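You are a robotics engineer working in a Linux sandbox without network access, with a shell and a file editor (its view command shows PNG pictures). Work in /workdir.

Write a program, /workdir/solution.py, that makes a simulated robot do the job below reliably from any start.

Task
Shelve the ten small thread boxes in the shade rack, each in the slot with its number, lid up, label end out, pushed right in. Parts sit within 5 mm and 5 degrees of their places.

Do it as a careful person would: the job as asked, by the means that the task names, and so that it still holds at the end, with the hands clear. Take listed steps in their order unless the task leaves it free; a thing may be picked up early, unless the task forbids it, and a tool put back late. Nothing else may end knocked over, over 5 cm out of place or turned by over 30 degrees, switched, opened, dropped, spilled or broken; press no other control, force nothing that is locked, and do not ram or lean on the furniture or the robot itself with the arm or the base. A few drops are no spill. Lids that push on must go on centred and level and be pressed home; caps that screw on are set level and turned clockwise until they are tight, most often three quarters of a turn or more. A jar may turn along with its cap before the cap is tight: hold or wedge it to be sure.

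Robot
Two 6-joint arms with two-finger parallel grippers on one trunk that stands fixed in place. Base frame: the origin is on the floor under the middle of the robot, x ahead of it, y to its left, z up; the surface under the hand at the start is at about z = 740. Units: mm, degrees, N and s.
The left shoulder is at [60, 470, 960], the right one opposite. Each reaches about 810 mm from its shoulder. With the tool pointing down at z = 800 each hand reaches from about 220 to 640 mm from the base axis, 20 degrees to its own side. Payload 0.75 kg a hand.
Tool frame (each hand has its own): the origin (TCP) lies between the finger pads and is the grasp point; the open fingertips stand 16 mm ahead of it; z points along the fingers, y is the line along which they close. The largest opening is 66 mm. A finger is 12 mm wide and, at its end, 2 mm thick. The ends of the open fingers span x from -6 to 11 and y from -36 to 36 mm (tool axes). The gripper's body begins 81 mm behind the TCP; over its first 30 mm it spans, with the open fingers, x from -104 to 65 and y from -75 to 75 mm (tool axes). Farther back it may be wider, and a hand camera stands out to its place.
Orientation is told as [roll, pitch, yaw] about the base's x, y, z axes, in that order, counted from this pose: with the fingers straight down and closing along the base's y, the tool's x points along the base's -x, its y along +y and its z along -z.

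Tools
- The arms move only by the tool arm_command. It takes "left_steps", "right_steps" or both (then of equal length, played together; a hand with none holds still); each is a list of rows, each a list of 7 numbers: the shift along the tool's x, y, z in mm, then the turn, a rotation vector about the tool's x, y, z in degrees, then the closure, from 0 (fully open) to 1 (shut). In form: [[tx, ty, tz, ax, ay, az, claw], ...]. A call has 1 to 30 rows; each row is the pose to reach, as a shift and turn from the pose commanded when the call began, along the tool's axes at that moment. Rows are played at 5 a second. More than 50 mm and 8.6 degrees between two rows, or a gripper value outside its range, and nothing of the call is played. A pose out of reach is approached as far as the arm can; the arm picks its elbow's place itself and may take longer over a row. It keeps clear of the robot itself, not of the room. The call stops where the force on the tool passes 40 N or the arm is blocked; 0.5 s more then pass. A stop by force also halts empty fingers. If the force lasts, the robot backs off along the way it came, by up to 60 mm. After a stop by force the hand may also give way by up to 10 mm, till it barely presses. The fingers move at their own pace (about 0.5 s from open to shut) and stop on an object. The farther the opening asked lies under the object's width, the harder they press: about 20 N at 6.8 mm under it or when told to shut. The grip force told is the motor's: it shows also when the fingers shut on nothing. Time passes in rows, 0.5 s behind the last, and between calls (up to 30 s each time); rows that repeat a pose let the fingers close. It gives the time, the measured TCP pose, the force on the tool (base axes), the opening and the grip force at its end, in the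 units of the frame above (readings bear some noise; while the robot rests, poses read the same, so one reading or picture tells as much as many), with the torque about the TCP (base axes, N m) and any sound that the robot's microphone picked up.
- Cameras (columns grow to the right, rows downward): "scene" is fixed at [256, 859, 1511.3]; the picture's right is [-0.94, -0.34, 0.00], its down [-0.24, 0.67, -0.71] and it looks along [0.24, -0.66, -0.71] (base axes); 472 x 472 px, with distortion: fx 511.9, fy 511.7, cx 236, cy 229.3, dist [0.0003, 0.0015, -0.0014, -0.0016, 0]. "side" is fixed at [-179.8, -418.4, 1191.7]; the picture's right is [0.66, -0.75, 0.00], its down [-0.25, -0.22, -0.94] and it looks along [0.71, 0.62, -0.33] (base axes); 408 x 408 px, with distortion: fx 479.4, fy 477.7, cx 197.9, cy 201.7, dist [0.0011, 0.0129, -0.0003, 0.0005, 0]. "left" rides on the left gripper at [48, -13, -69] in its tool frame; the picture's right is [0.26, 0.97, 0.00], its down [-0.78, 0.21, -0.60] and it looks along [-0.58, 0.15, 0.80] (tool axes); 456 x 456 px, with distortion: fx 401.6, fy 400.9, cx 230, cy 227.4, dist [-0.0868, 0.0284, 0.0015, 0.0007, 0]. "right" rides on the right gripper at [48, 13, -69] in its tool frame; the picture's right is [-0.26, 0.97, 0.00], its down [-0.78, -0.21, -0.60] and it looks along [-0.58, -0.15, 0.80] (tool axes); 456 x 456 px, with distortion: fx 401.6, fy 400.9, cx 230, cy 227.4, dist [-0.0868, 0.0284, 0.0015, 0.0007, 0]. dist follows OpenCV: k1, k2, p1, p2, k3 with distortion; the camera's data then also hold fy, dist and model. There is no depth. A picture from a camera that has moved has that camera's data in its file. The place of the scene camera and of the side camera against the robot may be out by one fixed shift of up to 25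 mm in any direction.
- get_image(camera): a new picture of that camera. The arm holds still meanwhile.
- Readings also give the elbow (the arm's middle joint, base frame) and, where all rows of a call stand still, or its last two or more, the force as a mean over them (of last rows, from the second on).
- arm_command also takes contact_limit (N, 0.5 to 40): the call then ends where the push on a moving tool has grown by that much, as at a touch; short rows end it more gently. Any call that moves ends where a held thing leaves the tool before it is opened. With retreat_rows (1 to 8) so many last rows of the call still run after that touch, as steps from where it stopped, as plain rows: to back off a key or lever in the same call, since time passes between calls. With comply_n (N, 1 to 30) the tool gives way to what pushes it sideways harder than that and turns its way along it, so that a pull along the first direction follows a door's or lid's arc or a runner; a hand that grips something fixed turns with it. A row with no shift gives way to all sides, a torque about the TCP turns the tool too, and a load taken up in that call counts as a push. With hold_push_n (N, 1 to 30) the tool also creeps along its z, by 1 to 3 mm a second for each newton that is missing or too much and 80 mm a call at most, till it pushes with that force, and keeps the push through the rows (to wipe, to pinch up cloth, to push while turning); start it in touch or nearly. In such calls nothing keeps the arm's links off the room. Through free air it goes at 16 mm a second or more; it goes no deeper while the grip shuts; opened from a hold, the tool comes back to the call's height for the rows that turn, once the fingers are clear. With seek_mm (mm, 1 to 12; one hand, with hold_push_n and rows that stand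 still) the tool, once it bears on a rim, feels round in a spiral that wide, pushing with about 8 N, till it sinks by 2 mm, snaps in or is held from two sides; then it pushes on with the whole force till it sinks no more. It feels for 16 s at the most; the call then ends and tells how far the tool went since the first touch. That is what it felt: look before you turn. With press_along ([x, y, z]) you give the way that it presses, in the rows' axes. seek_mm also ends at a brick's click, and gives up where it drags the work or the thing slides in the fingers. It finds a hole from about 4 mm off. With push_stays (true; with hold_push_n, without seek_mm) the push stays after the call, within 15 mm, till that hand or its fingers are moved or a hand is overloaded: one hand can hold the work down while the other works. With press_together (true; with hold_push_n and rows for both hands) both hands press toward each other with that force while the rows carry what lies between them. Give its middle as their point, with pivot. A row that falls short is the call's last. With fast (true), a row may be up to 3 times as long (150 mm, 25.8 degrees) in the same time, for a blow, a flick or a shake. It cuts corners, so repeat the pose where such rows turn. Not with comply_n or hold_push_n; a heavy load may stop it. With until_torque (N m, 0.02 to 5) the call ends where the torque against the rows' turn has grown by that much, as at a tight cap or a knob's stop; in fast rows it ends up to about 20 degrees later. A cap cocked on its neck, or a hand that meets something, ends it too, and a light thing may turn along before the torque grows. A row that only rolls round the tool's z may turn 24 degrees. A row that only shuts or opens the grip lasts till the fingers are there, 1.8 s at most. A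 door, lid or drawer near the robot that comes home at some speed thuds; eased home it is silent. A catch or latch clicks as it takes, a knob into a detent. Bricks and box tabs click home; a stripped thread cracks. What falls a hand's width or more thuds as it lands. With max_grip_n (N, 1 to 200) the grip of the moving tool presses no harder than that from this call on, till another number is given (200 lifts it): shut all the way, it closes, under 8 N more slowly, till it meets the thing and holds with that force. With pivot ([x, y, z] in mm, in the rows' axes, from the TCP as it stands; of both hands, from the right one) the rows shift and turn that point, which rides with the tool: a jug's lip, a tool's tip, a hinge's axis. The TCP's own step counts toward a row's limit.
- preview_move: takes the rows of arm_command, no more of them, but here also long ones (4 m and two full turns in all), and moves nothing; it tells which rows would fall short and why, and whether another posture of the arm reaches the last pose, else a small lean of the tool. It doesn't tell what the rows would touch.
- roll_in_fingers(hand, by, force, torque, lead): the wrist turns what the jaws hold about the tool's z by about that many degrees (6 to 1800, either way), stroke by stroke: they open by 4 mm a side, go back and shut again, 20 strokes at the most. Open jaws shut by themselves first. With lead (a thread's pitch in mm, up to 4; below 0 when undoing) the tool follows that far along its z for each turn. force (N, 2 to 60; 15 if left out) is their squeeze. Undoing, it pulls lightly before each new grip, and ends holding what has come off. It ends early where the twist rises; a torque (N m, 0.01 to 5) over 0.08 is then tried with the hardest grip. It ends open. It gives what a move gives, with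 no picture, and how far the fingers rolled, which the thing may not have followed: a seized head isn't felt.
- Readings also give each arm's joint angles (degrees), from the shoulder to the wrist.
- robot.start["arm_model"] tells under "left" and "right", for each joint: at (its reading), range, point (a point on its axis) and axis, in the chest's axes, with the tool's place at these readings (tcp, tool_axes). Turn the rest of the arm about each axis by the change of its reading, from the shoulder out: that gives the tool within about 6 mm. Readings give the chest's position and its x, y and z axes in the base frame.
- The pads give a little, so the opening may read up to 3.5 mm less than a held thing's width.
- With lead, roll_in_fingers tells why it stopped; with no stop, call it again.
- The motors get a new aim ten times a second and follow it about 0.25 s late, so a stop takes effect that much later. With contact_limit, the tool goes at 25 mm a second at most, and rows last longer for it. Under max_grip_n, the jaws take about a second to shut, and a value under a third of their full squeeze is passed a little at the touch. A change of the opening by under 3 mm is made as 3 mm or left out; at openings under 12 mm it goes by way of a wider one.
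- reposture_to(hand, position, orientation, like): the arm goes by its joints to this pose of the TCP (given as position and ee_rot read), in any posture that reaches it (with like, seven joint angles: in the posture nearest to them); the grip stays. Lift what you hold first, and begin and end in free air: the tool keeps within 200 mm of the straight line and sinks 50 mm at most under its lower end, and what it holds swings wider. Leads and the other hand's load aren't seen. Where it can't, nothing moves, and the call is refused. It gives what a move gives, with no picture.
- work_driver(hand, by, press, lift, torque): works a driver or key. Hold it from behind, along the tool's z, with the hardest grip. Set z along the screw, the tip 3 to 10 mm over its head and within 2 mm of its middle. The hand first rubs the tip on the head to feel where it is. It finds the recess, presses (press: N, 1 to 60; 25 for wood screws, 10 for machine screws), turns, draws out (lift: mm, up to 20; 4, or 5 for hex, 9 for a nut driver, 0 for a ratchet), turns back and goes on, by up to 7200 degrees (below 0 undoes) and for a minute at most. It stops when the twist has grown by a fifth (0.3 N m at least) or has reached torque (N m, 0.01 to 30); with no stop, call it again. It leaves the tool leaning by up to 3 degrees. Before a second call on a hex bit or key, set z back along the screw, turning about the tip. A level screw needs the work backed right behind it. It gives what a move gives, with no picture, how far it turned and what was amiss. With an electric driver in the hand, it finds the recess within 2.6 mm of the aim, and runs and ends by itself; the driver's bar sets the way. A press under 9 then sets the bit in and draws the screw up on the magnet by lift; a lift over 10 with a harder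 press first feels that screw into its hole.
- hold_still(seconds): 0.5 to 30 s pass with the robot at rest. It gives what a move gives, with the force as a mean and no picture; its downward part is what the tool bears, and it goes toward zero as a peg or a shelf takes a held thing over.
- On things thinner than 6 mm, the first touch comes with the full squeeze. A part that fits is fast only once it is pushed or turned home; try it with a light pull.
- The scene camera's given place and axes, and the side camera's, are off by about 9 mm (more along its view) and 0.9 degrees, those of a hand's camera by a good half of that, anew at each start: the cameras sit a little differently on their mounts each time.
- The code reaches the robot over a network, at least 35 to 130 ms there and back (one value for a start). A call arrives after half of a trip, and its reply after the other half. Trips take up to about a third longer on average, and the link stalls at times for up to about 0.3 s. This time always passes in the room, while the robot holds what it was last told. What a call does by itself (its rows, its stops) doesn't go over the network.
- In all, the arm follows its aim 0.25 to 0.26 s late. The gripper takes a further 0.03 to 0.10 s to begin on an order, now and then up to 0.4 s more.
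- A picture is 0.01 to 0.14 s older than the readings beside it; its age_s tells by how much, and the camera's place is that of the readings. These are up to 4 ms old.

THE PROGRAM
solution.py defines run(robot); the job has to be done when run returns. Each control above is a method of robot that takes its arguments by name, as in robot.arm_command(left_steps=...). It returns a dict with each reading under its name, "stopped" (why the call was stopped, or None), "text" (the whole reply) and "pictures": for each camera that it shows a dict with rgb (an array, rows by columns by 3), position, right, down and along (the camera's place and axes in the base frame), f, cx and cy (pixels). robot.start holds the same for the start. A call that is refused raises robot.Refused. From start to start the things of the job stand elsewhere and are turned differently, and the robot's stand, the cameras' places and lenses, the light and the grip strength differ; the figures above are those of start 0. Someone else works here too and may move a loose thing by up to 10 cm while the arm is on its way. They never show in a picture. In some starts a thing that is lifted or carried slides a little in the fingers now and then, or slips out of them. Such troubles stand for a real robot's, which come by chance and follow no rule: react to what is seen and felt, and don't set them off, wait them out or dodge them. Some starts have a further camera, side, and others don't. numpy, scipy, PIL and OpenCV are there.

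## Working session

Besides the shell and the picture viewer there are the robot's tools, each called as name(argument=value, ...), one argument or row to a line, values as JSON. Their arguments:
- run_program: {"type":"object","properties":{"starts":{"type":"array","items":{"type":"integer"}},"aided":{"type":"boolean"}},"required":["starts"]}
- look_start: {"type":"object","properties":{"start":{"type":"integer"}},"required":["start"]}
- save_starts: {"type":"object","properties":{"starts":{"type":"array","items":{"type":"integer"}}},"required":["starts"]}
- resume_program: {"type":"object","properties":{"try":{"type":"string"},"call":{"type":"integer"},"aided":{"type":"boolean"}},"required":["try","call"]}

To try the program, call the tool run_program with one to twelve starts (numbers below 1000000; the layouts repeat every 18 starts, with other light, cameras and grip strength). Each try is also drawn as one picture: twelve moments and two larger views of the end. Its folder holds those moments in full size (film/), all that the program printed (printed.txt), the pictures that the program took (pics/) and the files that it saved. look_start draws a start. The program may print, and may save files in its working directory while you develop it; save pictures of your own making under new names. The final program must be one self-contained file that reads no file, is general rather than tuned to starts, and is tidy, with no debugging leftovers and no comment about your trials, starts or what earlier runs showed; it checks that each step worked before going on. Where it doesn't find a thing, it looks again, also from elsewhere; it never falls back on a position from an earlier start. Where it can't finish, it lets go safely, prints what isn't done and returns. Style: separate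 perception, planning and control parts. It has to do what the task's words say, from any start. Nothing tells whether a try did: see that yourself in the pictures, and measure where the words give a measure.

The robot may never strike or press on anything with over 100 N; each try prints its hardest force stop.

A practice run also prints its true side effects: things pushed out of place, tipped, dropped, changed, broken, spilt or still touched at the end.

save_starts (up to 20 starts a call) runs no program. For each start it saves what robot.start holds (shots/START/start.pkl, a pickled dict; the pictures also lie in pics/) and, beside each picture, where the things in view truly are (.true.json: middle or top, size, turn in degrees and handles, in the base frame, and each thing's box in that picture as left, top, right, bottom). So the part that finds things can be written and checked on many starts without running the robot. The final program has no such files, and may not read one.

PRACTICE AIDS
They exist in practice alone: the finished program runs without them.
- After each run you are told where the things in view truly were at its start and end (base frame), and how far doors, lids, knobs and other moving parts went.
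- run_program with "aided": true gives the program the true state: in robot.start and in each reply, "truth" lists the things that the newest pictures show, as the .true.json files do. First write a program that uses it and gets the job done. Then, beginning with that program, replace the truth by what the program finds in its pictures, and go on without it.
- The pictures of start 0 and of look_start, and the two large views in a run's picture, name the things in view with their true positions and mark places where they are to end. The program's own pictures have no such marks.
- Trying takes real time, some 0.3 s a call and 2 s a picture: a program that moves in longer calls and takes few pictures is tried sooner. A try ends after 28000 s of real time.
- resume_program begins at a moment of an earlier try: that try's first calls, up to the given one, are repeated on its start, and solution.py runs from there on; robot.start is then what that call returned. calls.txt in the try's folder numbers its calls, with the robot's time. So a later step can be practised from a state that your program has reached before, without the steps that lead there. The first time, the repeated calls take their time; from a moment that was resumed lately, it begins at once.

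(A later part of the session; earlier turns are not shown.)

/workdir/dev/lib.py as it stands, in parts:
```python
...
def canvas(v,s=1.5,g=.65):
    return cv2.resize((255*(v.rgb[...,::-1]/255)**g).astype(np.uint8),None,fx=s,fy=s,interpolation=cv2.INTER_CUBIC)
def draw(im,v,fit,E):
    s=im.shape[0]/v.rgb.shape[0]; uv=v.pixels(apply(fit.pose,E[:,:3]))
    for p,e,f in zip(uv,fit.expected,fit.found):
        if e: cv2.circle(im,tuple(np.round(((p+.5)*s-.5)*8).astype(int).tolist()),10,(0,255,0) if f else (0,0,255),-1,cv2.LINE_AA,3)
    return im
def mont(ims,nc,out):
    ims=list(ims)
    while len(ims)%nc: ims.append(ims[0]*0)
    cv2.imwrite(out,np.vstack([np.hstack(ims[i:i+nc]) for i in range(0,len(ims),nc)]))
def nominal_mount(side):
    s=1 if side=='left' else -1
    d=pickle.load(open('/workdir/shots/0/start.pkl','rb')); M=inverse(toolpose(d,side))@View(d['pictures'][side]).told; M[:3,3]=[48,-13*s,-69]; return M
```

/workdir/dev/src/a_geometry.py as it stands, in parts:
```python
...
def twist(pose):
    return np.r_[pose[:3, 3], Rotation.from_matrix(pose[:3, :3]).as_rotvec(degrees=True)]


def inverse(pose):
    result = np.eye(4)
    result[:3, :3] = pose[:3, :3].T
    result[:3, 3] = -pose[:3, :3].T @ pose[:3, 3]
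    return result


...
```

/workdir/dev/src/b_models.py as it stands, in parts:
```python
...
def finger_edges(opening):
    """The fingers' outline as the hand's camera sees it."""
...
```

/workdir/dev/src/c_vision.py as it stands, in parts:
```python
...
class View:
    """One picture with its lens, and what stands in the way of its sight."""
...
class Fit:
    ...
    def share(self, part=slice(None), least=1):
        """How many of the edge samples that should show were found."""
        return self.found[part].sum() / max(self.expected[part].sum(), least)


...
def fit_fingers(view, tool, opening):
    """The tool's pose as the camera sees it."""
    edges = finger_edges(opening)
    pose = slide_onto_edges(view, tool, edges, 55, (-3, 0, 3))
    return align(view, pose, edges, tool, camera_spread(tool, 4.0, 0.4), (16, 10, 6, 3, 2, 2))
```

```bash
cd /workdir; ls; ls dev dev/src runs; cat dev/src/a_geometry.py dev/src/b_models.py
```

```text
dev
pics
runs
shots
solution.py
start0
v
dev:
__pycache__
ba0.py
base.py
exp3.py
fing.py
grip_shape.py
kin0.py
lib.py
mont.py
src
t1.py
t2.py
vis0.py
zoom.py

dev/src:
a_geometry.py
b_models.py
c_vision.py

runs:
002_start1
003_start0
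004_start0
005_start0
"""Shelves ten thread boxes in the shade rack.

Parts: geometry and part models, perception, world state, planning, control and the task.
Units are mm, degrees, N and s. A pose is a 4 x 4 matrix; a twist is a shift and a rotation vector.
"""
import itertools
import math
from dataclasses import dataclass, field

import cv2
import numpy as np
from scipy.optimize import least_squares, linear_sum_assignment
from scipy.spatial.transform import Rotation

# ======================================================================================
# Geometry
# ======================================================================================

X, Y, Z = np.eye(3)
RAD = math.pi / 180


def frame(shift=(0, 0, 0), rotation=(0, 0, 0)):
    pose = np.eye(4)
    pose[:3, :3] = cv2.Rodrigues(np.asarray(rotation, float) * RAD)[0]
    pose[:3, 3] = shift
    return pose


def nudge(vector):
    return frame(vector[:3], vector[3:])


def twist(pose):
    return np.r_[pose[:3, 3], Rotation.from_matrix(pose[:3, :3]).as_rotvec(degrees=True)]


def inverse(pose):
    result = np.eye(4)
    result[:3, :3] = pose[:3, :3].T
    result[:3, 3] = -pose[:3, :3].T @ pose[:3, 3]
    return result


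def apply(pose, points):
    """Points carried by one pose, or by each of a stack of poses."""
    points = np.asarray(points, float)
    if pose.ndim == 3:
        return points @ pose[:, :3, :3].transpose(0, 2, 1) + pose[:, None, :3, 3]
    return points @ pose[:3, :3].T + pose[:3, 3]


def adjoint(pose):
    """Maps a small twist in the pose's own axes to the same motion in the outer axes."""
    rotation, (x, y, z) = pose[:3, :3], pose[:3, 3] * RAD
    lever = np.array([[0, -z, y], [z, 0, -x], [-y, x, 0]])
    return np.block([[rotation, lever @ rotation], [np.zeros((3, 3)), rotation]])


def blend(start, goal, share):
    return start @ nudge(twist(inverse(start) @ goal) * share)


def heading(pose):
    return math.degrees(math.atan2(pose[1, 0], pose[0, 0]))


def wrap(angle):
    return (angle + 180) % 360 - 180


def gap(first, second):
    return float(np.linalg.norm(first[:3, 3] - second[:3, 3]))


def spread(*sigmas):
    return np.diag(np.square(np.array(sigmas, float)))


@dataclass
class Block:
    """An oriented cuboid."""
    pose: np.ndarray
    half: np.ndarray

    @staticmethod
    def between(pose, low, high):
        low, high = np.array(low, float), np.array(high, float)
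        return Block(pose @ frame((low + high) / 2), (high - low) / 2)

    def distance(self, points):
        excess = np.abs(apply(inverse(self.pose), points.reshape(-1, 3))) - self.half
        outside = np.linalg.norm(np.maximum(excess, 0), axis=1)
        return (outside + np.minimum(excess.max(1), 0)).reshape(points.shape[:-1])

    def hides(self, eye, points):
        local = inverse(self.pose)
        eye = apply(local, eye)
        rays = apply(local, points) - eye
        rays[np.abs(rays) < 1e-9] = 1e-9
        near, far = (-self.half - eye) / rays, (self.half - eye) / rays
        enter, leave = np.minimum(near, far).max(1), np.maximum(near, far).min(1)
        return (enter < np.minimum(leave, 0.995)) & (leave > 0)


# ======================================================================================
# Part models
# ======================================================================================

BOARD_Z = 746.0

# Box axes: origin in the middle, x from the label end to the nose, z through the lid.
BOX_HALF = np.array([60.0, 25.0, 21.0])
OVAL_HALF = np.array([36.0, 17.0])
LABEL_Y, LABEL_Z = (-20.0, 20.0), (-15.0, 15.0)

# Rack axes: origin under the middle, x into the slots, y to the left, z up.
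SLOT_PITCH = 56.0
SHELF_FRONT = (-74.0, -48.9)
SHELF_TOP = (34.4, 100.4)
LIP_HEIGHT = 17.5
SEATED_X = 11.2
SLOTS = [(tier, column) for tier in (0, 1) for column in range(5)]

# Finger corners in tool axes, y counted outward from the inner face.
FINGER_TIP_NEAR = np.array([8.0, 2.0, 16.0])
FINGER_TIP_INNER = np.array([8.0, 0.0, 16.0])
FINGER_TIP_FAR = np.array([-3.0, 0.0, 16.0])
FINGER_ROOT_NEAR = np.array([20.0, 20.0, -20.0])
FINGER_ROOT_FAR = np.array([-20.0, 3.0, -30.0])


def slot_pose(slot):
    """The seated box in rack axes."""
    tier, column = slot
    return frame((SEATED_X, (2 - column) * SLOT_PITCH, SHELF_TOP[tier] + BOX_HALF[2]))


def stroke(start, end, bright, faces, count, signed=True):
    """Samples of a straight edge: point, way to its brighter side, tangent, two face normals, sign flag."""
    start, end = np.asarray(start, float), np.asarray(end, float)
    points = start + np.linspace(0.12, 0.88, count)[:, None] * (end - start)
    rest = np.r_[bright, (end - start) / np.linalg.norm(end - start), faces[0], faces[-1], signed]
    return np.hstack([points, np.tile(rest, (count, 1))])


def panel(origin, first, first_span, second, second_span, face, bright_inside, count):
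    """The four edges of a printed rectangle."""
    sign, edges = (1 if bright_inside else -1), []
    for u, u_span, v, v_span in ((first, first_span, second, second_span), (second, second_span, first, first_span)):
        for level, inward in zip(v_span, (v, -v)):
            base = origin + level * v
            edges.append(stroke(base + u_span[0] * u, base + u_span[1] * u, sign * inward, [face], count))
    return np.vstack(edges)


def slot_origin(slot):
    tier, column = slot
    return np.array([SHELF_FRONT[tier], (2 - column) * SLOT_PITCH, SHELF_TOP[tier]])


def slot_edges(slot):
    """The printed labels on top and in front of a slot."""
    origin = slot_origin(slot)
    edges = [panel(origin, X, (3.15, 23.35), Y, (-24, 24), Z, True, 6),
             panel(origin, X, (5.6, 20.9), Y, (7, 20.95), Z, False, 3),
             panel(origin, Z, (-14.5, -3.5), Y, (7, 20.95), -X, False, 4),
             stroke(origin - 33 * Y - Z, origin + 33 * Y - Z, -Z, [-X], 6)]
    if slot[0] == 1:
        edges.append(stroke(origin - 33 * Y - 17.25 * Z, origin + 33 * Y - 17.25 * Z, Z, [-X], 6))
    return np.vstack(edges)


def oval_edges(count=56):
    angle = np.arange(count) * 2 * math.pi / count
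    cos, sin, zero = np.cos(angle), np.sin(angle), np.zeros(count)
    tangent = np.c_[-OVAL_HALF[0] * sin, OVAL_HALF[1] * cos, zero]
    tangent /= np.linalg.norm(tangent, axis=1)[:, None]
    points = np.c_[OVAL_HALF[0] * cos, OVAL_HALF[1] * sin, zero + BOX_HALF[2]]
    return np.c_[points, np.cross(Z, tangent), tangent, np.tile(np.r_[Z, Z, 1], (count, 1))]


def outline_edges():
    edges = []
    for along, u, v in ((X, Y, Z), (Y, Z, X), (Z, X, Y)):
        for s, t in itertools.product((-1, 1), repeat=2):
            middle, reach = (s * u + t * v) * BOX_HALF, along * BOX_HALF
            count = 14 if along is X else 7
            edges.append(stroke(middle - reach, middle + reach, s * u + t * v, [s * u, t * v], count, signed=False))
    return np.vstack(edges)


def finger_corners(opening, side):
    corners = np.array([FINGER_ROOT_NEAR, FINGER_TIP_NEAR, FINGER_TIP_INNER, FINGER_TIP_FAR, FINGER_ROOT_FAR])
    return (corners + Y * opening / 2) * (1, side, 1)


def finger_edges(opening):
    """The fingers' outline as the hand's camera sees it."""
    edges = []
    for side in (-1, 1):
        root_near, tip_near, tip_inner, tip_far, root_far = finger_corners(opening, side)
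        edges += [stroke(tip_near, root_near, X + side * Y, [np.zeros(3)], 20),
                  stroke(tip_inner, tip_far, Z - side * Y, [np.zeros(3)], 8),
                  stroke(tip_far, root_far, -X - side * Y, [np.zeros(3)], 20)]
    return np.vstack(edges)


RACK_EDGES = np.vstack([slot_edges(slot) for slot in SLOTS])
RACK_EDGE_SLOT = np.concatenate([[index] * len(slot_edges(slot)) for index, slot in enumerate(SLOTS)])
OVAL_EDGES = oval_edges()
LABEL_EDGES = panel(-BOX_HALF[0] * X, Y, LABEL_Y, Z, LABEL_Z, -X, True, 10)
OUTLINE_EDGES = outline_edges()
```

```bash
cd /workdir; cat dev/src/c_vision.py; cat dev/lib.py; cat dev/fing.py
```

```text
# ======================================================================================
# Perception: pictures in, poses in the camera's axes out
# ======================================================================================

CREAM = np.array([1.0, 0.88, 0.66], np.float32)


def sample(image, pixels):
    flat = np.asarray(pixels, np.float32).reshape(-1, 2)
    if not len(flat):
        return np.zeros(np.shape(pixels)[:-1] + image.shape[2:], np.float32)
    grid = np.resize(flat, (-(-len(flat) // 256), 256, 2))
    values = cv2.remap(image, grid, None, cv2.INTER_LINEAR, borderMode=cv2.BORDER_REPLICATE)
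    return values.reshape((-1,) + image.shape[2:])[:len(flat)].reshape(np.shape(pixels)[:-1] + image.shape[2:])


class View:
    """One picture with its lens, and what stands in the way of its sight."""

    def __init__(self, picture):
        self.rgb = np.asarray(picture["rgb"], np.float32)
        self.pale = (self.rgb / CREAM).min(2)
        self.focal = np.array([picture["f"], picture.get("fy", picture["f"])], float)
        self.centre = np.array([picture["cx"], picture["cy"]], float)
        self.lens = np.asarray(picture.get("dist", np.zeros(5)), float)
        self.told = frame(picture["position"])
        axes = np.array([picture["right"], picture["down"], picture["along"]]).T
        self.told[:3, :3] = Rotation.from_matrix(axes).as_matrix()
        self.free = np.zeros(self.pale.shape, np.float32)
        self.free[3:-3, 3:-3] = 1

    def pixels(self, points):
        depth = np.maximum(points[..., 2], 1.0)
        x, y = (np.clip(points[..., axis] / depth, -1.6, 1.6) for axis in (0, 1))
        k1, k2, p1, p2, k3 = self.lens
        r2 = x * x + y * y
        radial = 1 + r2 * (k1 + r2 * (k2 + r2 * k3))
        bent = (x * radial + 2 * p1 * x * y + p2 * (r2 + 2 * x * x),
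                y * radial + 2 * p2 * x * y + p1 * (r2 + 2 * y * y))
        return np.stack(bent, -1) * self.focal + self.centre

    def rays(self, pixels):
        matrix = np.array([[self.focal[0], 0, self.centre[0]], [0, self.focal[1], self.centre[1]], [0, 0, 1]])
        flat = cv2.undistortPoints(np.asarray(pixels, float).reshape(-1, 1, 2), matrix, self.lens)[:, 0]
        return np.c_[flat, np.ones(len(flat))]

    def mask_fingers(self, tool, opening):
        for side in (-1, 1):
            root_near, tip_near, tip_inner, tip_far, root_far = finger_corners(opening, side)
            ends = [tip_near + (root_near - tip_near) * 1.6, tip_far + (root_far - tip_far) * 1.4]
            behind = ends[1] + (25, side * 25, 0)
            outline = self.pixels(apply(tool, [ends[0], tip_near, tip_inner, tip_far, ends[1], behind]))
            hull = cv2.convexHull(np.round(outline).astype(np.int32))
            cv2.fillConvexPoly(self.free, hull, 0)
            cv2.polylines(self.free, [hull], True, 0, 7)

    def shows(self, points, blocks=()):
        """Which points, in the camera's axes, are in plain sight."""
        seen = (points[:, 2] > 15) & (sample(self.free, self.pixels(points)) > 0.99)
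        for block in blocks:
            seen &= ~block.hides(np.zeros(3), points)
        return seen

    def colour(self, points, blocks=()):
        """The median colour of the visible points, or None if too few show."""
        points = points[self.shows(points, blocks)]
        return np.median(sample(self.rgb, self.pixels(points)), axis=0) if len(points) >= 4 else None


@dataclass
class Fit:
    pose: np.ndarray
    information: np.ndarray
    expected: np.ndarray
    found: np.ndarray

    def share(self, part=slice(None), least=1):
        """How many of the edge samples that should show were found."""
        return self.found[part].sum() / max(self.expected[part].sum(), least)


def project_edges(view, pose, edges, blocks):
    """Pixels, normals toward the brighter side and visibility of edge samples."""
    points = apply(pose, edges[:, :3])
    pixels = view.pixels(points)
    tangent = view.pixels(apply(pose, edges[:, :3] + 0.2 * edges[:, 6:9])) - pixels
    bright = view.pixels(apply(pose, edges[:, :3] + 0.2 * edges[:, 3:6])) - pixels
    normals = np.c_[-tangent[:, 1], tangent[:, 0]] / (np.linalg.norm(tangent, axis=1)[:, None] + 1e-9)
    normals[(normals * bright).sum(1) < 0] *= -1
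    sight = inverse(pose)[:3, 3] - edges[:, :3]
    sight /= np.linalg.norm(sight, axis=1)[:, None]
    facing = np.maximum((sight * edges[:, 9:12]).sum(1), (sight * edges[:, 12:15]).sum(1)) > 0.13
    return pixels, normals, (facing | ~edges[:, 9:12].any(1)) & view.shows(points, blocks)


def search_edges(view, pixels, normals, signed, radius):
    """The offset of the best edge along each normal, and whether there is one."""
    steps = np.arange(-radius - 1.5, radius + 1.6, 0.5)
    line = pixels[:, None] + steps[None, :, None] * normals[:, None]
    across = np.c_[-normals[:, 1], normals[:, 0]][:, None]
    colours = sum(sample(view.rgb, line + k * across) for k in (-1, 0, 1)) / 3
    pale = (colours / CREAM).min(2)
    rise = np.where(signed[:, None], pale[:, 4:] - pale[:, :-4], np.abs(colours[:, 4:] - colours[:, :-4]).max(2))
    steps, rows = steps[2:-2], np.arange(len(pixels))
    best = 1 + np.argmax(rise[:, 1:-1] * (1 - 0.5 * (steps[1:-1] / radius) ** 2), axis=1)
    before, peak, after = rise[rows, best - 1], rise[rows, best], rise[rows, best + 1]
    clear = (peak >= np.maximum(before, after)) & (peak > 3.5 + 0.08 * pale[rows, best + 2])
    return steps[best] + 0.25 * (before - after) / np.minimum(before - 2 * peak + after, -1e-6), clear


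def align(view, pose, edges, prior, covariance, radii, blocks=()):
    """Pulls a model's edges onto the picture's, held near the prior pose by its covariance."""
    stiffness, signed = np.linalg.inv(covariance), edges[:, 15] > 0
    information, found, expected = np.zeros((6, 6)), np.zeros(len(edges), bool), np.zeros(len(edges), bool)
    for radius in radii:
        pixels, normals, expected = project_edges(view, pose, edges, blocks)
        offsets, clear = search_edges(view, pixels[expected], normals[expected], signed[expected], radius)
        used = np.flatnonzero(expected)[clear]
        found = np.zeros(len(edges), bool)
        if len(used) < 6:
            return Fit(pose, np.zeros((6, 6)), expected, found)
        model, normals = edges[used, :3], normals[used]
        targets = pixels[used] + offsets[clear, None] * normals
        for step in range(4):
            points = apply(pose, model)
            misses = ((targets - view.pixels(points)) * normals).sum(1)
            slope = normals * view.focal / points[:, 2:]
            slope = np.c_[slope, -(slope * points[:, :2]).sum(1) / points[:, 2]] @ pose[:3, :3]
            jacobian = np.c_[slope, np.cross(model, slope) * RAD]
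            noise = np.where(signed[used], 0.7, 0.9 + 0.4 * view.focal[0] / points[:, 2])
            scale = np.maximum(noise, radius / (2 + 1.5 * step))
            weights = 1 / (noise * (1 + (misses / scale) ** 2)) ** 2
            information = jacobian.T @ (jacobian * weights[:, None])
            pull = jacobian.T @ (weights * misses) + stiffness @ twist(inverse(pose) @ prior)
            pose = pose @ nudge(np.linalg.solve(information + stiffness, pull))
        found[used[np.abs(misses) < 1.6 * noise]] = True
    return Fit(pose, information, expected, found)


def slide_onto_edges(view, pose, edges, reach, rolls=(0,), blocks=()):
    """Turns the line of sight, by up to reach pixels, to where the model meets the most edges."""
    smooth = cv2.GaussianBlur(view.pale, (0, 0), 1.5)
    gradient = np.dstack([cv2.Sobel(smooth, -1, 1, 0), cv2.Sobel(smooth, -1, 0, 1)]) / 8
    gradient /= np.linalg.norm(gradient, axis=2, keepdims=True) + 3
    gradient = np.pad(gradient, ((reach, reach), (reach, reach), (0, 0)))
    best_score, best_pose, size = 0.0, pose, 2 * reach + 1
    for roll in rolls:
        rolled = frame(rotation=(0, 0, roll)) @ pose
        pixels, normals, seen = project_edges(view, rolled, edges, blocks)
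        scores = np.zeros((size, size), np.float32)
        for (column, row), normal in zip(np.round(pixels[seen]).astype(int), normals[seen].astype(np.float32)):
            scores += gradient[row:row + size, column:column + size] @ normal
        row, column = np.unravel_index(scores.argmax(), scores.shape)
        if scores[row, column] > best_score:
            middle = pixels[seen].mean(0)
            old, new = view.rays([middle, middle + (column - reach, row - reach)])
            axis = np.cross(old / np.linalg.norm(old), new / np.linalg.norm(new))
            best_score, best_pose = scores[row, column], frame(rotation=axis / RAD) @ rolled
    return best_pose


def camera_spread(pose, shift, turn):
    """The covariance, in a thing's axes, that comes of not knowing where the camera is."""
    mapping = adjoint(inverse(pose))
    return mapping @ spread(*[shift] * 3, *[turn] * 3) @ mapping.T


def fit_fingers(view, tool, opening):
    """The tool's pose as the camera sees it."""
    edges = finger_edges(opening)
    pose = slide_onto_edges(view, tool, edges, 55, (-3, 0, 3))
    return align(view, pose, edges, tool, camera_spread(tool, 4.0, 0.4), (16, 10, 6, 3, 2, 2))


import glob,os,pickle,json,sys
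_d=os.path.dirname(os.path.abspath(__file__))
for _f in sorted(glob.glob(_d+'/src/*.py')): exec(compile(open(_f).read(),_f,'exec'))
np.set_printoptions(suppress=True,linewidth=200,precision=2)
R0=np.diag([-1.,1,-1])
def toolpose(r,side):
    M=frame(r[side+'_position']); M[:3,:3]=Rotation.from_euler('xyz',r[side+'_ee_rot'],degrees=True).as_matrix()@R0; return M
def canvas(v,s=1.5,g=.65):
    return cv2.resize((255*(v.rgb[...,::-1]/255)**g).astype(np.uint8),None,fx=s,fy=s,interpolation=cv2.INTER_CUBIC)
def draw(im,v,fit,E):
    s=im.shape[0]/v.rgb.shape[0]; uv=v.pixels(apply(fit.pose,E[:,:3]))
    for p,e,f in zip(uv,fit.expected,fit.found):
        if e: cv2.circle(im,tuple(np.round(((p+.5)*s-.5)*8).astype(int).tolist()),10,(0,255,0) if f else (0,0,255),-1,cv2.LINE_AA,3)
    return im
def mont(ims,nc,out):
    ims=list(ims)
    while len(ims)%nc: ims.append(ims[0]*0)
    cv2.imwrite(out,np.vstack([np.hstack(ims[i:i+nc]) for i in range(0,len(ims),nc)]))
def nominal_mount(side):
    s=1 if side=='left' else -1
    d=pickle.load(open('/workdir/shots/0/start.pkl','rb')); M=inverse(toolpose(d,side))@View(d['pictures'][side]).told; M[:3,3]=[48,-13*s,-69]; return M
import sys; sys.path.insert(0,'dev')
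import lib; from lib import *
# initial finger model from hand-picked points in start 0
mt=nominal_mount('left'); LOG=pickle.load(open('runs/003_start0/log.pkl','rb')); v=View(LOG[0]['reply']['pictures']['left'])
for s in range(0,18,3):
    d=pickle.load(open(f'shots/{s}/start.pkl','rb')); print(twist(inverse(toolpose(d,'left'))@View(d['pictures']['left']).told),twist(inverse(toolpose(d,'right'))@View(d['pictures']['right']).told))
z=lambda *p:np.array(p)/2.5-.5
def f(x):
    A,Ai,B,D,C=np.array([x[0],2,16]),np.array([x[0],0,16]),np.array([x[1],0,16]),np.array([x[2],x[3],-20]),np.array([x[4],x[5],-30]); tool=inverse(mt@frame(x[6:9])); o=[]
    for s,a,ai,b,e1,e3 in ((-1,z(247,275),z(257,279),z(251,371),z(0,300),z(0,875)),(1,z(925,436),z(915,435),z(875,512),z(1140,570),z(995,1140))):
        P=lambda p:apply(tool,(p+Y*33)*(1,s,1))
        o+=[*(v.pixels(P(A))-a),*(v.pixels(P(Ai))-ai),*(v.pixels(P(B))-b)]
        for p,q,e in ((A,D,e1),(B,C,e3)):
            n=np.cross(P(p),P(q)); o.append(400*n@v.rays([e])[0]/np.linalg.norm(n))
    return np.r_[o,.2*(x[0]+x[1]-5)]
s=least_squares(f,[8,-3,20,20,-20,3,0,0,0]); print(s.x,s.fun)
```

```bash
cd /workdir; cat dev/exp3.py; cat dev/t2.py
```

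```text
import math, pickle, sys
import numpy as np
sys.path.insert(0,'/workdir/dev')
from vis0 import *
R0=np.diag([-1.,1,-1]); IDX=[0,1,3,4,5,6]
def rpy2R(r): return Rot.from_euler('xyz',r,degrees=True).as_matrix()@R0
def R2rpy(R): return Rot.from_matrix(R@R0).as_euler('xyz',degrees=True)
def Rz(a): c,s=math.cos(a),math.sin(a); return np.array([[c,-s,0],[s,c,0],[0,0,1]])
def Ry(a): c,s=math.cos(a),math.sin(a); return np.array([[c,0,s],[0,1,0],[-s,0,c]])
class Chain:
    def __init__(s,start,side):
        m=start['arm_model'][side]; P=np.array(m['point']); s.sh=P[1]+[0,0,960]; u=P[3]-P[1]
        s.a=np.linalg.norm(u); s.b=np.linalg.norm(P[5]-P[3]); s.c=np.linalg.norm(np.array(m['tcp'])-P[5]); s.bend=math.radians(11.27)
        s.sg=np.array([-1,1,1,-1,1,-1]) if side=='left' else np.ones(6)
    def fk(s,q):
        a,b,c,d,e,f=np.radians(q*s.sg); A=Rz(a); F=A@Ry(b+c); R=F@Rz(d)@Ry(e)@Rz(f)
        return T(R,s.sh+(A@Ry(b+s.bend))[:,2]*s.a+F[:,2]*s.b+R[:,2]*s.c)
    def ik(s,M):
        w=M[:3,3]-M[:3,2]*s.c-s.sh; a=math.atan2(w[1],w[0]); d=np.linalg.norm(w)
        if d>s.a+s.b: return None
        b=math.atan2(math.hypot(w[0],w[1]),w[2])-math.acos((s.a**2+d*d-s.b**2)/(2*s.a*d))-s.bend
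        c=math.acos((d*d-s.a**2-s.b**2)/(2*s.a*s.b))+s.bend; W=(Rz(a)@Ry(b+c)).T@M[:3,:3]
        return np.degrees([a,b,c,math.atan2(W[1,2],W[0,2]),math.acos(np.clip(W[2,2],-1,1)),math.atan2(W[2,1],-W[2,0])])*s.sg
LOG=[]
class Arm:
    def __init__(s,robot,side):
        s.r=robot; s.side=side; s.K=Chain(robot.start,side); s.claw=0.; s.fix=np.zeros((2,6)); s.off=np.zeros(6); s.base=np.zeros(3); s.read(robot.start); s.sync()
    def read(s,r):
        s.last=r; s.meas=T(rpy2R(r[s.side+'_ee_rot']),r[s.side+'_position']); s.q=s.K.ik(s.meas)
    def lag(s,q,sg):
        p=s.K.fk(q)[:3,3]-s.K.sh; r=math.hypot(p[0],p[1])
        return np.array([0,-.0027*r,-.35,0,0,0])+sg*np.array([.17,.55+.0012*r,.37,.2,.25,.2])+np.where(sg>0,s.fix[1],s.fix[0])
    def sync(s):
        s.cmd=s.K.fk(s.q+(s.lag(s.q,np.ones(6))+s.lag(s.q,-np.ones(6)))/2)
        s.read(s.r.reposture_to(hand=s.side,position=s.cmd[:3,3].tolist(),orientation=R2rpy(s.cmd[:3,:3]).tolist(),like=s.last[s.side+'_joint angles']))
    def true(s): return T(None,s.base)@s.K.fk(s.q+s.off)
    def toq(s,M): return s.K.ik(T(None,-s.base)@M)-s.off
    def follow(s,qs,hold=1,learn=True,**kw):
        lag=s.K.ik(s.cmd)-s.q; ref=s.q.copy(); sg=np.zeros(6); P=[]; prev=s.cmd; q0=s.q.copy()
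        for q in qs:
            mv=np.abs(q-ref)>.08; sg=np.where(mv,np.sign(q-ref),sg); ref=np.where(mv,q,ref)
            lag=np.where(sg!=0,s.lag(q,sg),lag); M=s.K.fk(ref+lag); D=inv(prev)@M
            n=int(max(np.linalg.norm(D[:3,3])/45,np.linalg.norm(rotvec(D))/8))+1
            P+=[prev@T(rot(rotvec(D)*i/n),D[:3,3]*i/n) for i in range(1,n+1)]; prev=M
        P+=[P[-1]]*hold
        for k in range(0,len(P),30):
            rows=[[*map(float,(inv(s.cmd)@M)[:3,3]),*map(float,rotvec(inv(s.cmd)@M)),s.claw] for M in P[k:k+30]]
            s.read(s.r.arm_command(**{s.side+'_steps':rows},**kw)); s.cmd=P[k:k+30][-1]
            if s.last['stopped'] or 'out of reach' in s.last['text']: print('STOP',s.last['text'][-300:]); return False
        e=s.q-qs[-1]; ok=(np.abs(s.q-q0)>.3)&(sg!=0)
        LOG.append(dict(kind='move',q=s.q,qc=s.K.ik(s.cmd),sg=sg,q0=q0,claw=s.claw,reply=s.last))
        if learn:
            for j in np.flatnonzero(ok): s.fix[int(sg[j]>0),j]-=.3*e[j]
        return True
    def go(s,M,joint=False,step=25,tol=None,**kw):
        A=s.true(); D=inv(A)@M; qt=s.toq(M)
        n=int(max(np.linalg.norm(D[:3,3])/step,np.linalg.norm(rotvec(D))/5,np.abs(qt-s.q).max()/7))+1
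        ts=[(1-math.cos(math.pi*i/(n+1)))/4+.5*i/(n+1) for i in range(1,n+2)]
        s.follow([s.q+(qt-s.q)*t if joint else s.toq(A@T(rot(rotvec(D)*t),D[:3,3]*t)) for t in ts],**kw)
        errs=[]
        for i in range(5):
            e=s.true()[:3,3]-M[:3,3]; errs.append(e.round(1))
            if tol is None or np.linalg.norm(e)<tol or i==4: break
            s.follow([qt],**kw)
        print('go',M[:3,3].round(0),'errs',*errs,rotvec(s.true()@inv(M)).round(1),'F',s.last[s.side+'_ft_force'],'w',s.last[s.side+'_gripper_width'],s.last[s.side+'_grasp_force'],'t',s.last['time_s'])
    def grip(s,w,**kw):
        s.claw=float(1-w/66); s.read(s.r.arm_command(**{s.side+'_steps':[[0,0,0,0,0,0,s.claw]]*3},**kw)); print('grip',w,s.last[s.side+'_gripper_width'],s.last[s.side+'_grasp_force'])
    def shot(s,tag,cam=None):
        r=s.r.get_image(camera=cam or s.side); LOG.append(dict(kind='pic',tag=tag,reply=r,last=s.last,true=s.true()))
        return r
def truth(robot,near):
    r=robot.get_image(camera='scene'); t=[x for x in r['truth'] if x['name'][:5]=='small']; b=min(t,key=lambda x:np.linalg.norm(np.array(x['centre'])-near)); print('TRUTH',b['centre'],b['yaw'],b['tilt'],[x['centre'] for x in r['truth'] if x['name']=='shade rack'])
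def run(robot):
    np.set_printoptions(suppress=True,linewidth=200,precision=2)
    LOG.append(dict(kind='start',reply=robot.start))
    L=Arm(robot,'left'); Rr=Arm(robot,'right'); Rr.go(T(R0,[300,-300,1050]))
    L.off=np.array([0.28,0.55,-0.24,-0.87,1.08,-0.85]); L.base=np.array([2.5,1,3.7])
    W=T(None,[584,190,746])
    for (x,y,h),tilt,tier,slot in [((390,457,0),12,0,2),((395,539,1),28,1,1)]:
        B=T(rot([0,0,h]),[x,y,767]); G=T(rpy2R([0,-tilt,0]),[-40,0,8])
        L.go(T(None,[0,0,130])@B@G,joint=True); L.shot('high')
        L.go(B@G@T(None,[0,0,-55]),tol=1.5); L.shot('hover')
        L.go(B@G,tol=1.5,step=12); L.shot('down')
        L.grip(0,max_grip_n=12); L.shot('gripped')
        L.go(T(None,[0,0,70])@B@G,step=15); L.shot('lifted'); truth(robot,[x,y,837])
        S=W@T(None,[0,(2-slot)*56,(34.4,100.4)[tier]+21])
        at=lambda nose,dz: S@T(None,[nose-60,0,dz])@G
        f=(-74,-49)[tier]
        L.go(at(f-25,40),joint=True); L.shot('pre high')
        L.go(at(f-15,5),tol=1); L.shot('pre'); truth(robot,at(f,0)[:3,3])
        L.go(at(f+10,3),tol=1); L.shot('apron'); truth(robot,at(f,0)[:3,3])
        for nose in (-25,0,22):
            if nose>f+15: L.go(at(nose,2),step=8); L.shot('in%d'%nose); truth(robot,at(nose+40,0)[:3,3])
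        L.grip(62); L.shot('released'); truth(robot,at(60,0)[:3,3])
        L.go(at(-25,10),step=15); L.shot('back')
        L.grip(30)
        P=lambda x: S@T(rpy2R([0,-38,0]),[x-12,0,8])
        L.go(P(-115),tol=1.5); L.shot('prepush')
        for x in (-80,-56,-51,-48,-45):
            L.go(P(x),step=8,learn=False); truth(robot,at(100,0)[:3,3])
        L.shot('pushed')
        L.go(P(-115)); L.grip(66); L.shot('check'); L.go(T(None,[-30,0,100])@P(-115)); L.shot('check2')
    pickle.dump(LOG,open('log.pkl','wb'))
import sys,pickle,json; sys.path.insert(0,'dev')
from vis0 import *
from base import rpy2R,Kin,IDX
from scipy.optimize import least_squares
np.set_printoptions(suppress=True,linewidth=200,precision=2)
E=rack_edges()
for s in range(18):
    d=pickle.load(open(f'shots/{s}/start.pkl','rb')); t=json.load(open(f'shots/{s}/pics/000_left.true.json'))['things']
    c=[x for x in t if x['name']=='shade rack']
    if not c: continue
    W=T(None,[*c[0]['centre'][:2],746]); v=View(d['pictures']['left']); ch=v.rgb.min(2); M=inv(v.pose)@W
    M,sc=coarse(v,ch,M,E,rackvis(E),R=45,angs=(-6,-4,-2,0,2,4,6)); res=fit(v,ch,M,E,rackvis(E)); cam=W@inv(res[0])
    tool=T(rpy2R(d['left_ee_rot']),d['left_position']); mt=inv(tool)@v.pose
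    print(s,int(sc),(np.abs(res[4])<1).sum(),'rms %.2f'%np.median(np.abs(res[4])),cam[:3,3]-v.pose[:3,3],rotvec(cam[:3,:3]@v.pose[:3,:3].T),'tcp',(cam@inv(mt))[:3,3]-tool[:3,3],'mount',mt[:3,3],mt[:3,2])
LOG=pickle.load(open('runs/003_start0/log.pkl','rb')); W=T(None,[584,190,746]); K=Kin(LOG[0]['reply'],'left'); D=[]
last=LOG[0]['reply']
for e in LOG:
    if e['kind']=='move': last=e['reply']; continue
    v=View(e['reply']['pictures']['left']); ch=v.rgb.min(2); M=inv(v.pose)@W
    M,sc=coarse(v,ch,M,E,rackvis(E)); res=fit(v,ch,M,E,rackvis(E))
    if (np.abs(res[4])<1).sum()<90: continue
    tool=T(rpy2R(last['left_ee_rot']),last['left_position'])
    if not D: mt=inv(tool)@v.pose
    tl=v.pose@inv(mt); q=K.ik(tl[:3,3],tl[:3,:3],np.array(last['left_joint angles'])[IDX]); D.append((q,W@inv(res[0]),(inv(tool)@tl)[:3,3],v))
def f(x):
    o=[]
    for q,cam,_,v in D:
        p,R=K.fk(q+x[:6]); c=T(R,p)@mt@T(rot(x[9:12]),x[6:9]); o.append(np.r_[cam[:3,3]-c[:3,3]-x[12:15],4*rotvec(cam[:3,:3]@c[:3,:3].T)])
    return np.r_[np.ravel(o),x[:12]*.05,x[12:]*.2]
s=least_squares(f,np.zeros(15),loss='soft_l1'); print(s.x); print(np.c_[s.fun[:-15].reshape(-1,6)/[1,1,1,4,4,4],[d[2] for d in D]])
```

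```bash
cd /workdir; cat > dev/t3.py <<'E'
import sys; sys.path.insert(0,'dev')
import lib; from lib import *
lib.FINGER_TIP_NEAR[:]=[7.4,2,16]; lib.FINGER_TIP_INNER[:]=[7.4,0,16]; lib.FINGER_TIP_FAR[:]=[-2.4,0,16]; lib.FINGER_ROOT_NEAR[:]=[10.7,27.4,-20]; lib.FINGER_ROOT_FAR[:]=[-17.2,3.7,-30]
ims=[]
for s in (0,1,2,3):
  for side in ('left','right'):
    d=pickle.load(open(f'shots/{s}/start.pkl','rb')); v=View(d['pictures'][side]); mt=nominal_mount(side)
    f=fit_fingers(v,inverse(mt),66); print(s,side,f.share(),twist(inverse(mt)@inverse(f.pose)), inverse(f.pose)[:3,3]-mt[:3,3])
    ims.append(draw(canvas(v,1),v,f,finger_edges(66)))
mont(ims,4,'v/a.png')
E
python dev/t3.py; ls runs/005_start0 runs/005_start0/pics | head -80; cat shots/0/pics/000_left.true.json | head -c 1500
```

```text
0 left 0.6623376623376623 [-0.47  3.32 -3.01 -0.29  0.05  0.24] [-0.95 -0.23 -4.39]
0 right 0.7922077922077922 [-3.39  2.1  -3.47 -0.09  0.13  0.22] [ 1.24 -3.19 -4.04]
1 left 0.5294117647058824 [ 3.78  2.7   3.06 -0.17 -0.04 -0.63] [-2.89  4.68  0.84]
1 right 0.5428571428571428 [-3.84  2.42  0.98 -0.38  0.14  0.23] [-1.46 -4.36 -0.66]
2 left 0.71875 [ 8.01  1.73  2.71 -0.31  0.05 -0.02] [-0.86  8.51  1.14]
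2 right 0.7733333333333333 [ 4.8   3.96 -0.72 -0.15 -0.33  0.13] [-3.88  3.94 -2.94]
3 left 0.3783783783783784 [-2.67 -2.32  0.85 -0.17 -0.24 -0.15] [ 0.63 -2.92  2.07]
3 right 0.72 [ 0.71 -1.07 -0.87  0.18  0.4  -0.25] [ 1.15  1.04 -0.06]
runs/005_start0:
calls.txt
film
film.png
log.pkl
pics
printed.txt
solution.py

runs/005_start0/pics:
000_left.json
000_left.png
000_right.json
000_right.png
000_scene.json
000_scene.png
000_side.json
000_side.png
006_left.json
006_left.png
008_left.json
008_left.png
010_left.json
010_left.png
013_left.json
013_left.png
015_left.json
015_left.png
016_scene.json
016_scene.png
018_left.json
018_left.png
025_left.json
025_left.png
026_scene.json
026_scene.png
033_left.json
033_left.png
034_scene.json
034_scene.png
036_left.json
036_left.png
037_scene.json
037_scene.png
039_left.json
039_left.png
040_scene.json
040_scene.png
042_left.json
042_left.png
043_scene.json
043_scene.png
045_left.json
045_left.png
046_scene.json
046_scene.png
048_left.json
048_left.png
055_left.json
055_left.png
057_scene.json
057_scene.png
059_scene.json
059_scene.png
061_scene.json
061_scene.png
063_scene.json
063_scene.png
065_scene.json
065_scene.png
066_left.json
066_left.png
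069_left.json
069_left.png
071_left.json
071_left.png
074_left.json
074_left.png
081_left.json
081_left.png
{"time_s": 0.0, "things": [{"name": "small thread box", "centre": [346.0, -81.0, 767.0], "size": [50.0, 120.0, 42.0], "yaw": -97.0, "tilt": 0, "foot_top_z": [746.0, 788.0]}, {"name": "small thread box", "centre": [395.0, 539.0, 767.0], "size": [50.0, 120.0, 42.0], "yaw": -89.0, "tilt": 0, "foot_top_z": [746.0, 788.0]}, {"name": "small thread box", "centre": [550.0, -15.0, 767.0], "size": [50.0, 120.0, 42.0], "yaw": -91.0, "tilt": 0, "foot_top_z": [746.0, 788.0], "box": [47, 193, 78, 258]}, {"name": "small thread box", "centre": [371.0, 300.0, 767.0], "size": [50.0, 120.0, 42.0], "yaw": -155.0, "tilt": 0, "foot_top_z": [746.0, 788.0], "box": [328, 50, 465, 145]}, {"name": "small thread box", "centre": [370.0, 69.0, 767.0], "size": [50.0, 120.0, 42.0], "yaw": 14.0, "tilt": 0, "foot_top_z": [746.0, 788.0], "box": [61, -1, 223, 80]}, {"name": "small thread box", "centre": [550.0, 395.0, 767.0], "size": [50.0, 120.0, 42.0], "yaw": 89.0, "tilt": 0, "foot_top_z": [746.0, 788.0]}, {"name": "small thread box", "centre": [569.0, -120.0, 767.0], "size": [50.0, 120.0, 42.0], "yaw": -131.0, "tilt": 0, "foot_top_z": [746.0, 788.0]}, {"name": "small thread box", "centre": [390.0, 457.0, 767.0], "size": [50.0, 120.0, 42.0], "yaw": -90.0, "tilt": 0, "foot_top_z": [746.0, 788.0]}, {"name": "small thread box", "centre": [395.0, -159.0, 767.0], "size": [50.0, 120.0, 42.0], "yaw": 91.0, "tilt": 0, "foot_top_z": [746.0, 788.0]}, {"name": "small thread box", "centre": [519.0, 514.0, 767.0], "size":
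```

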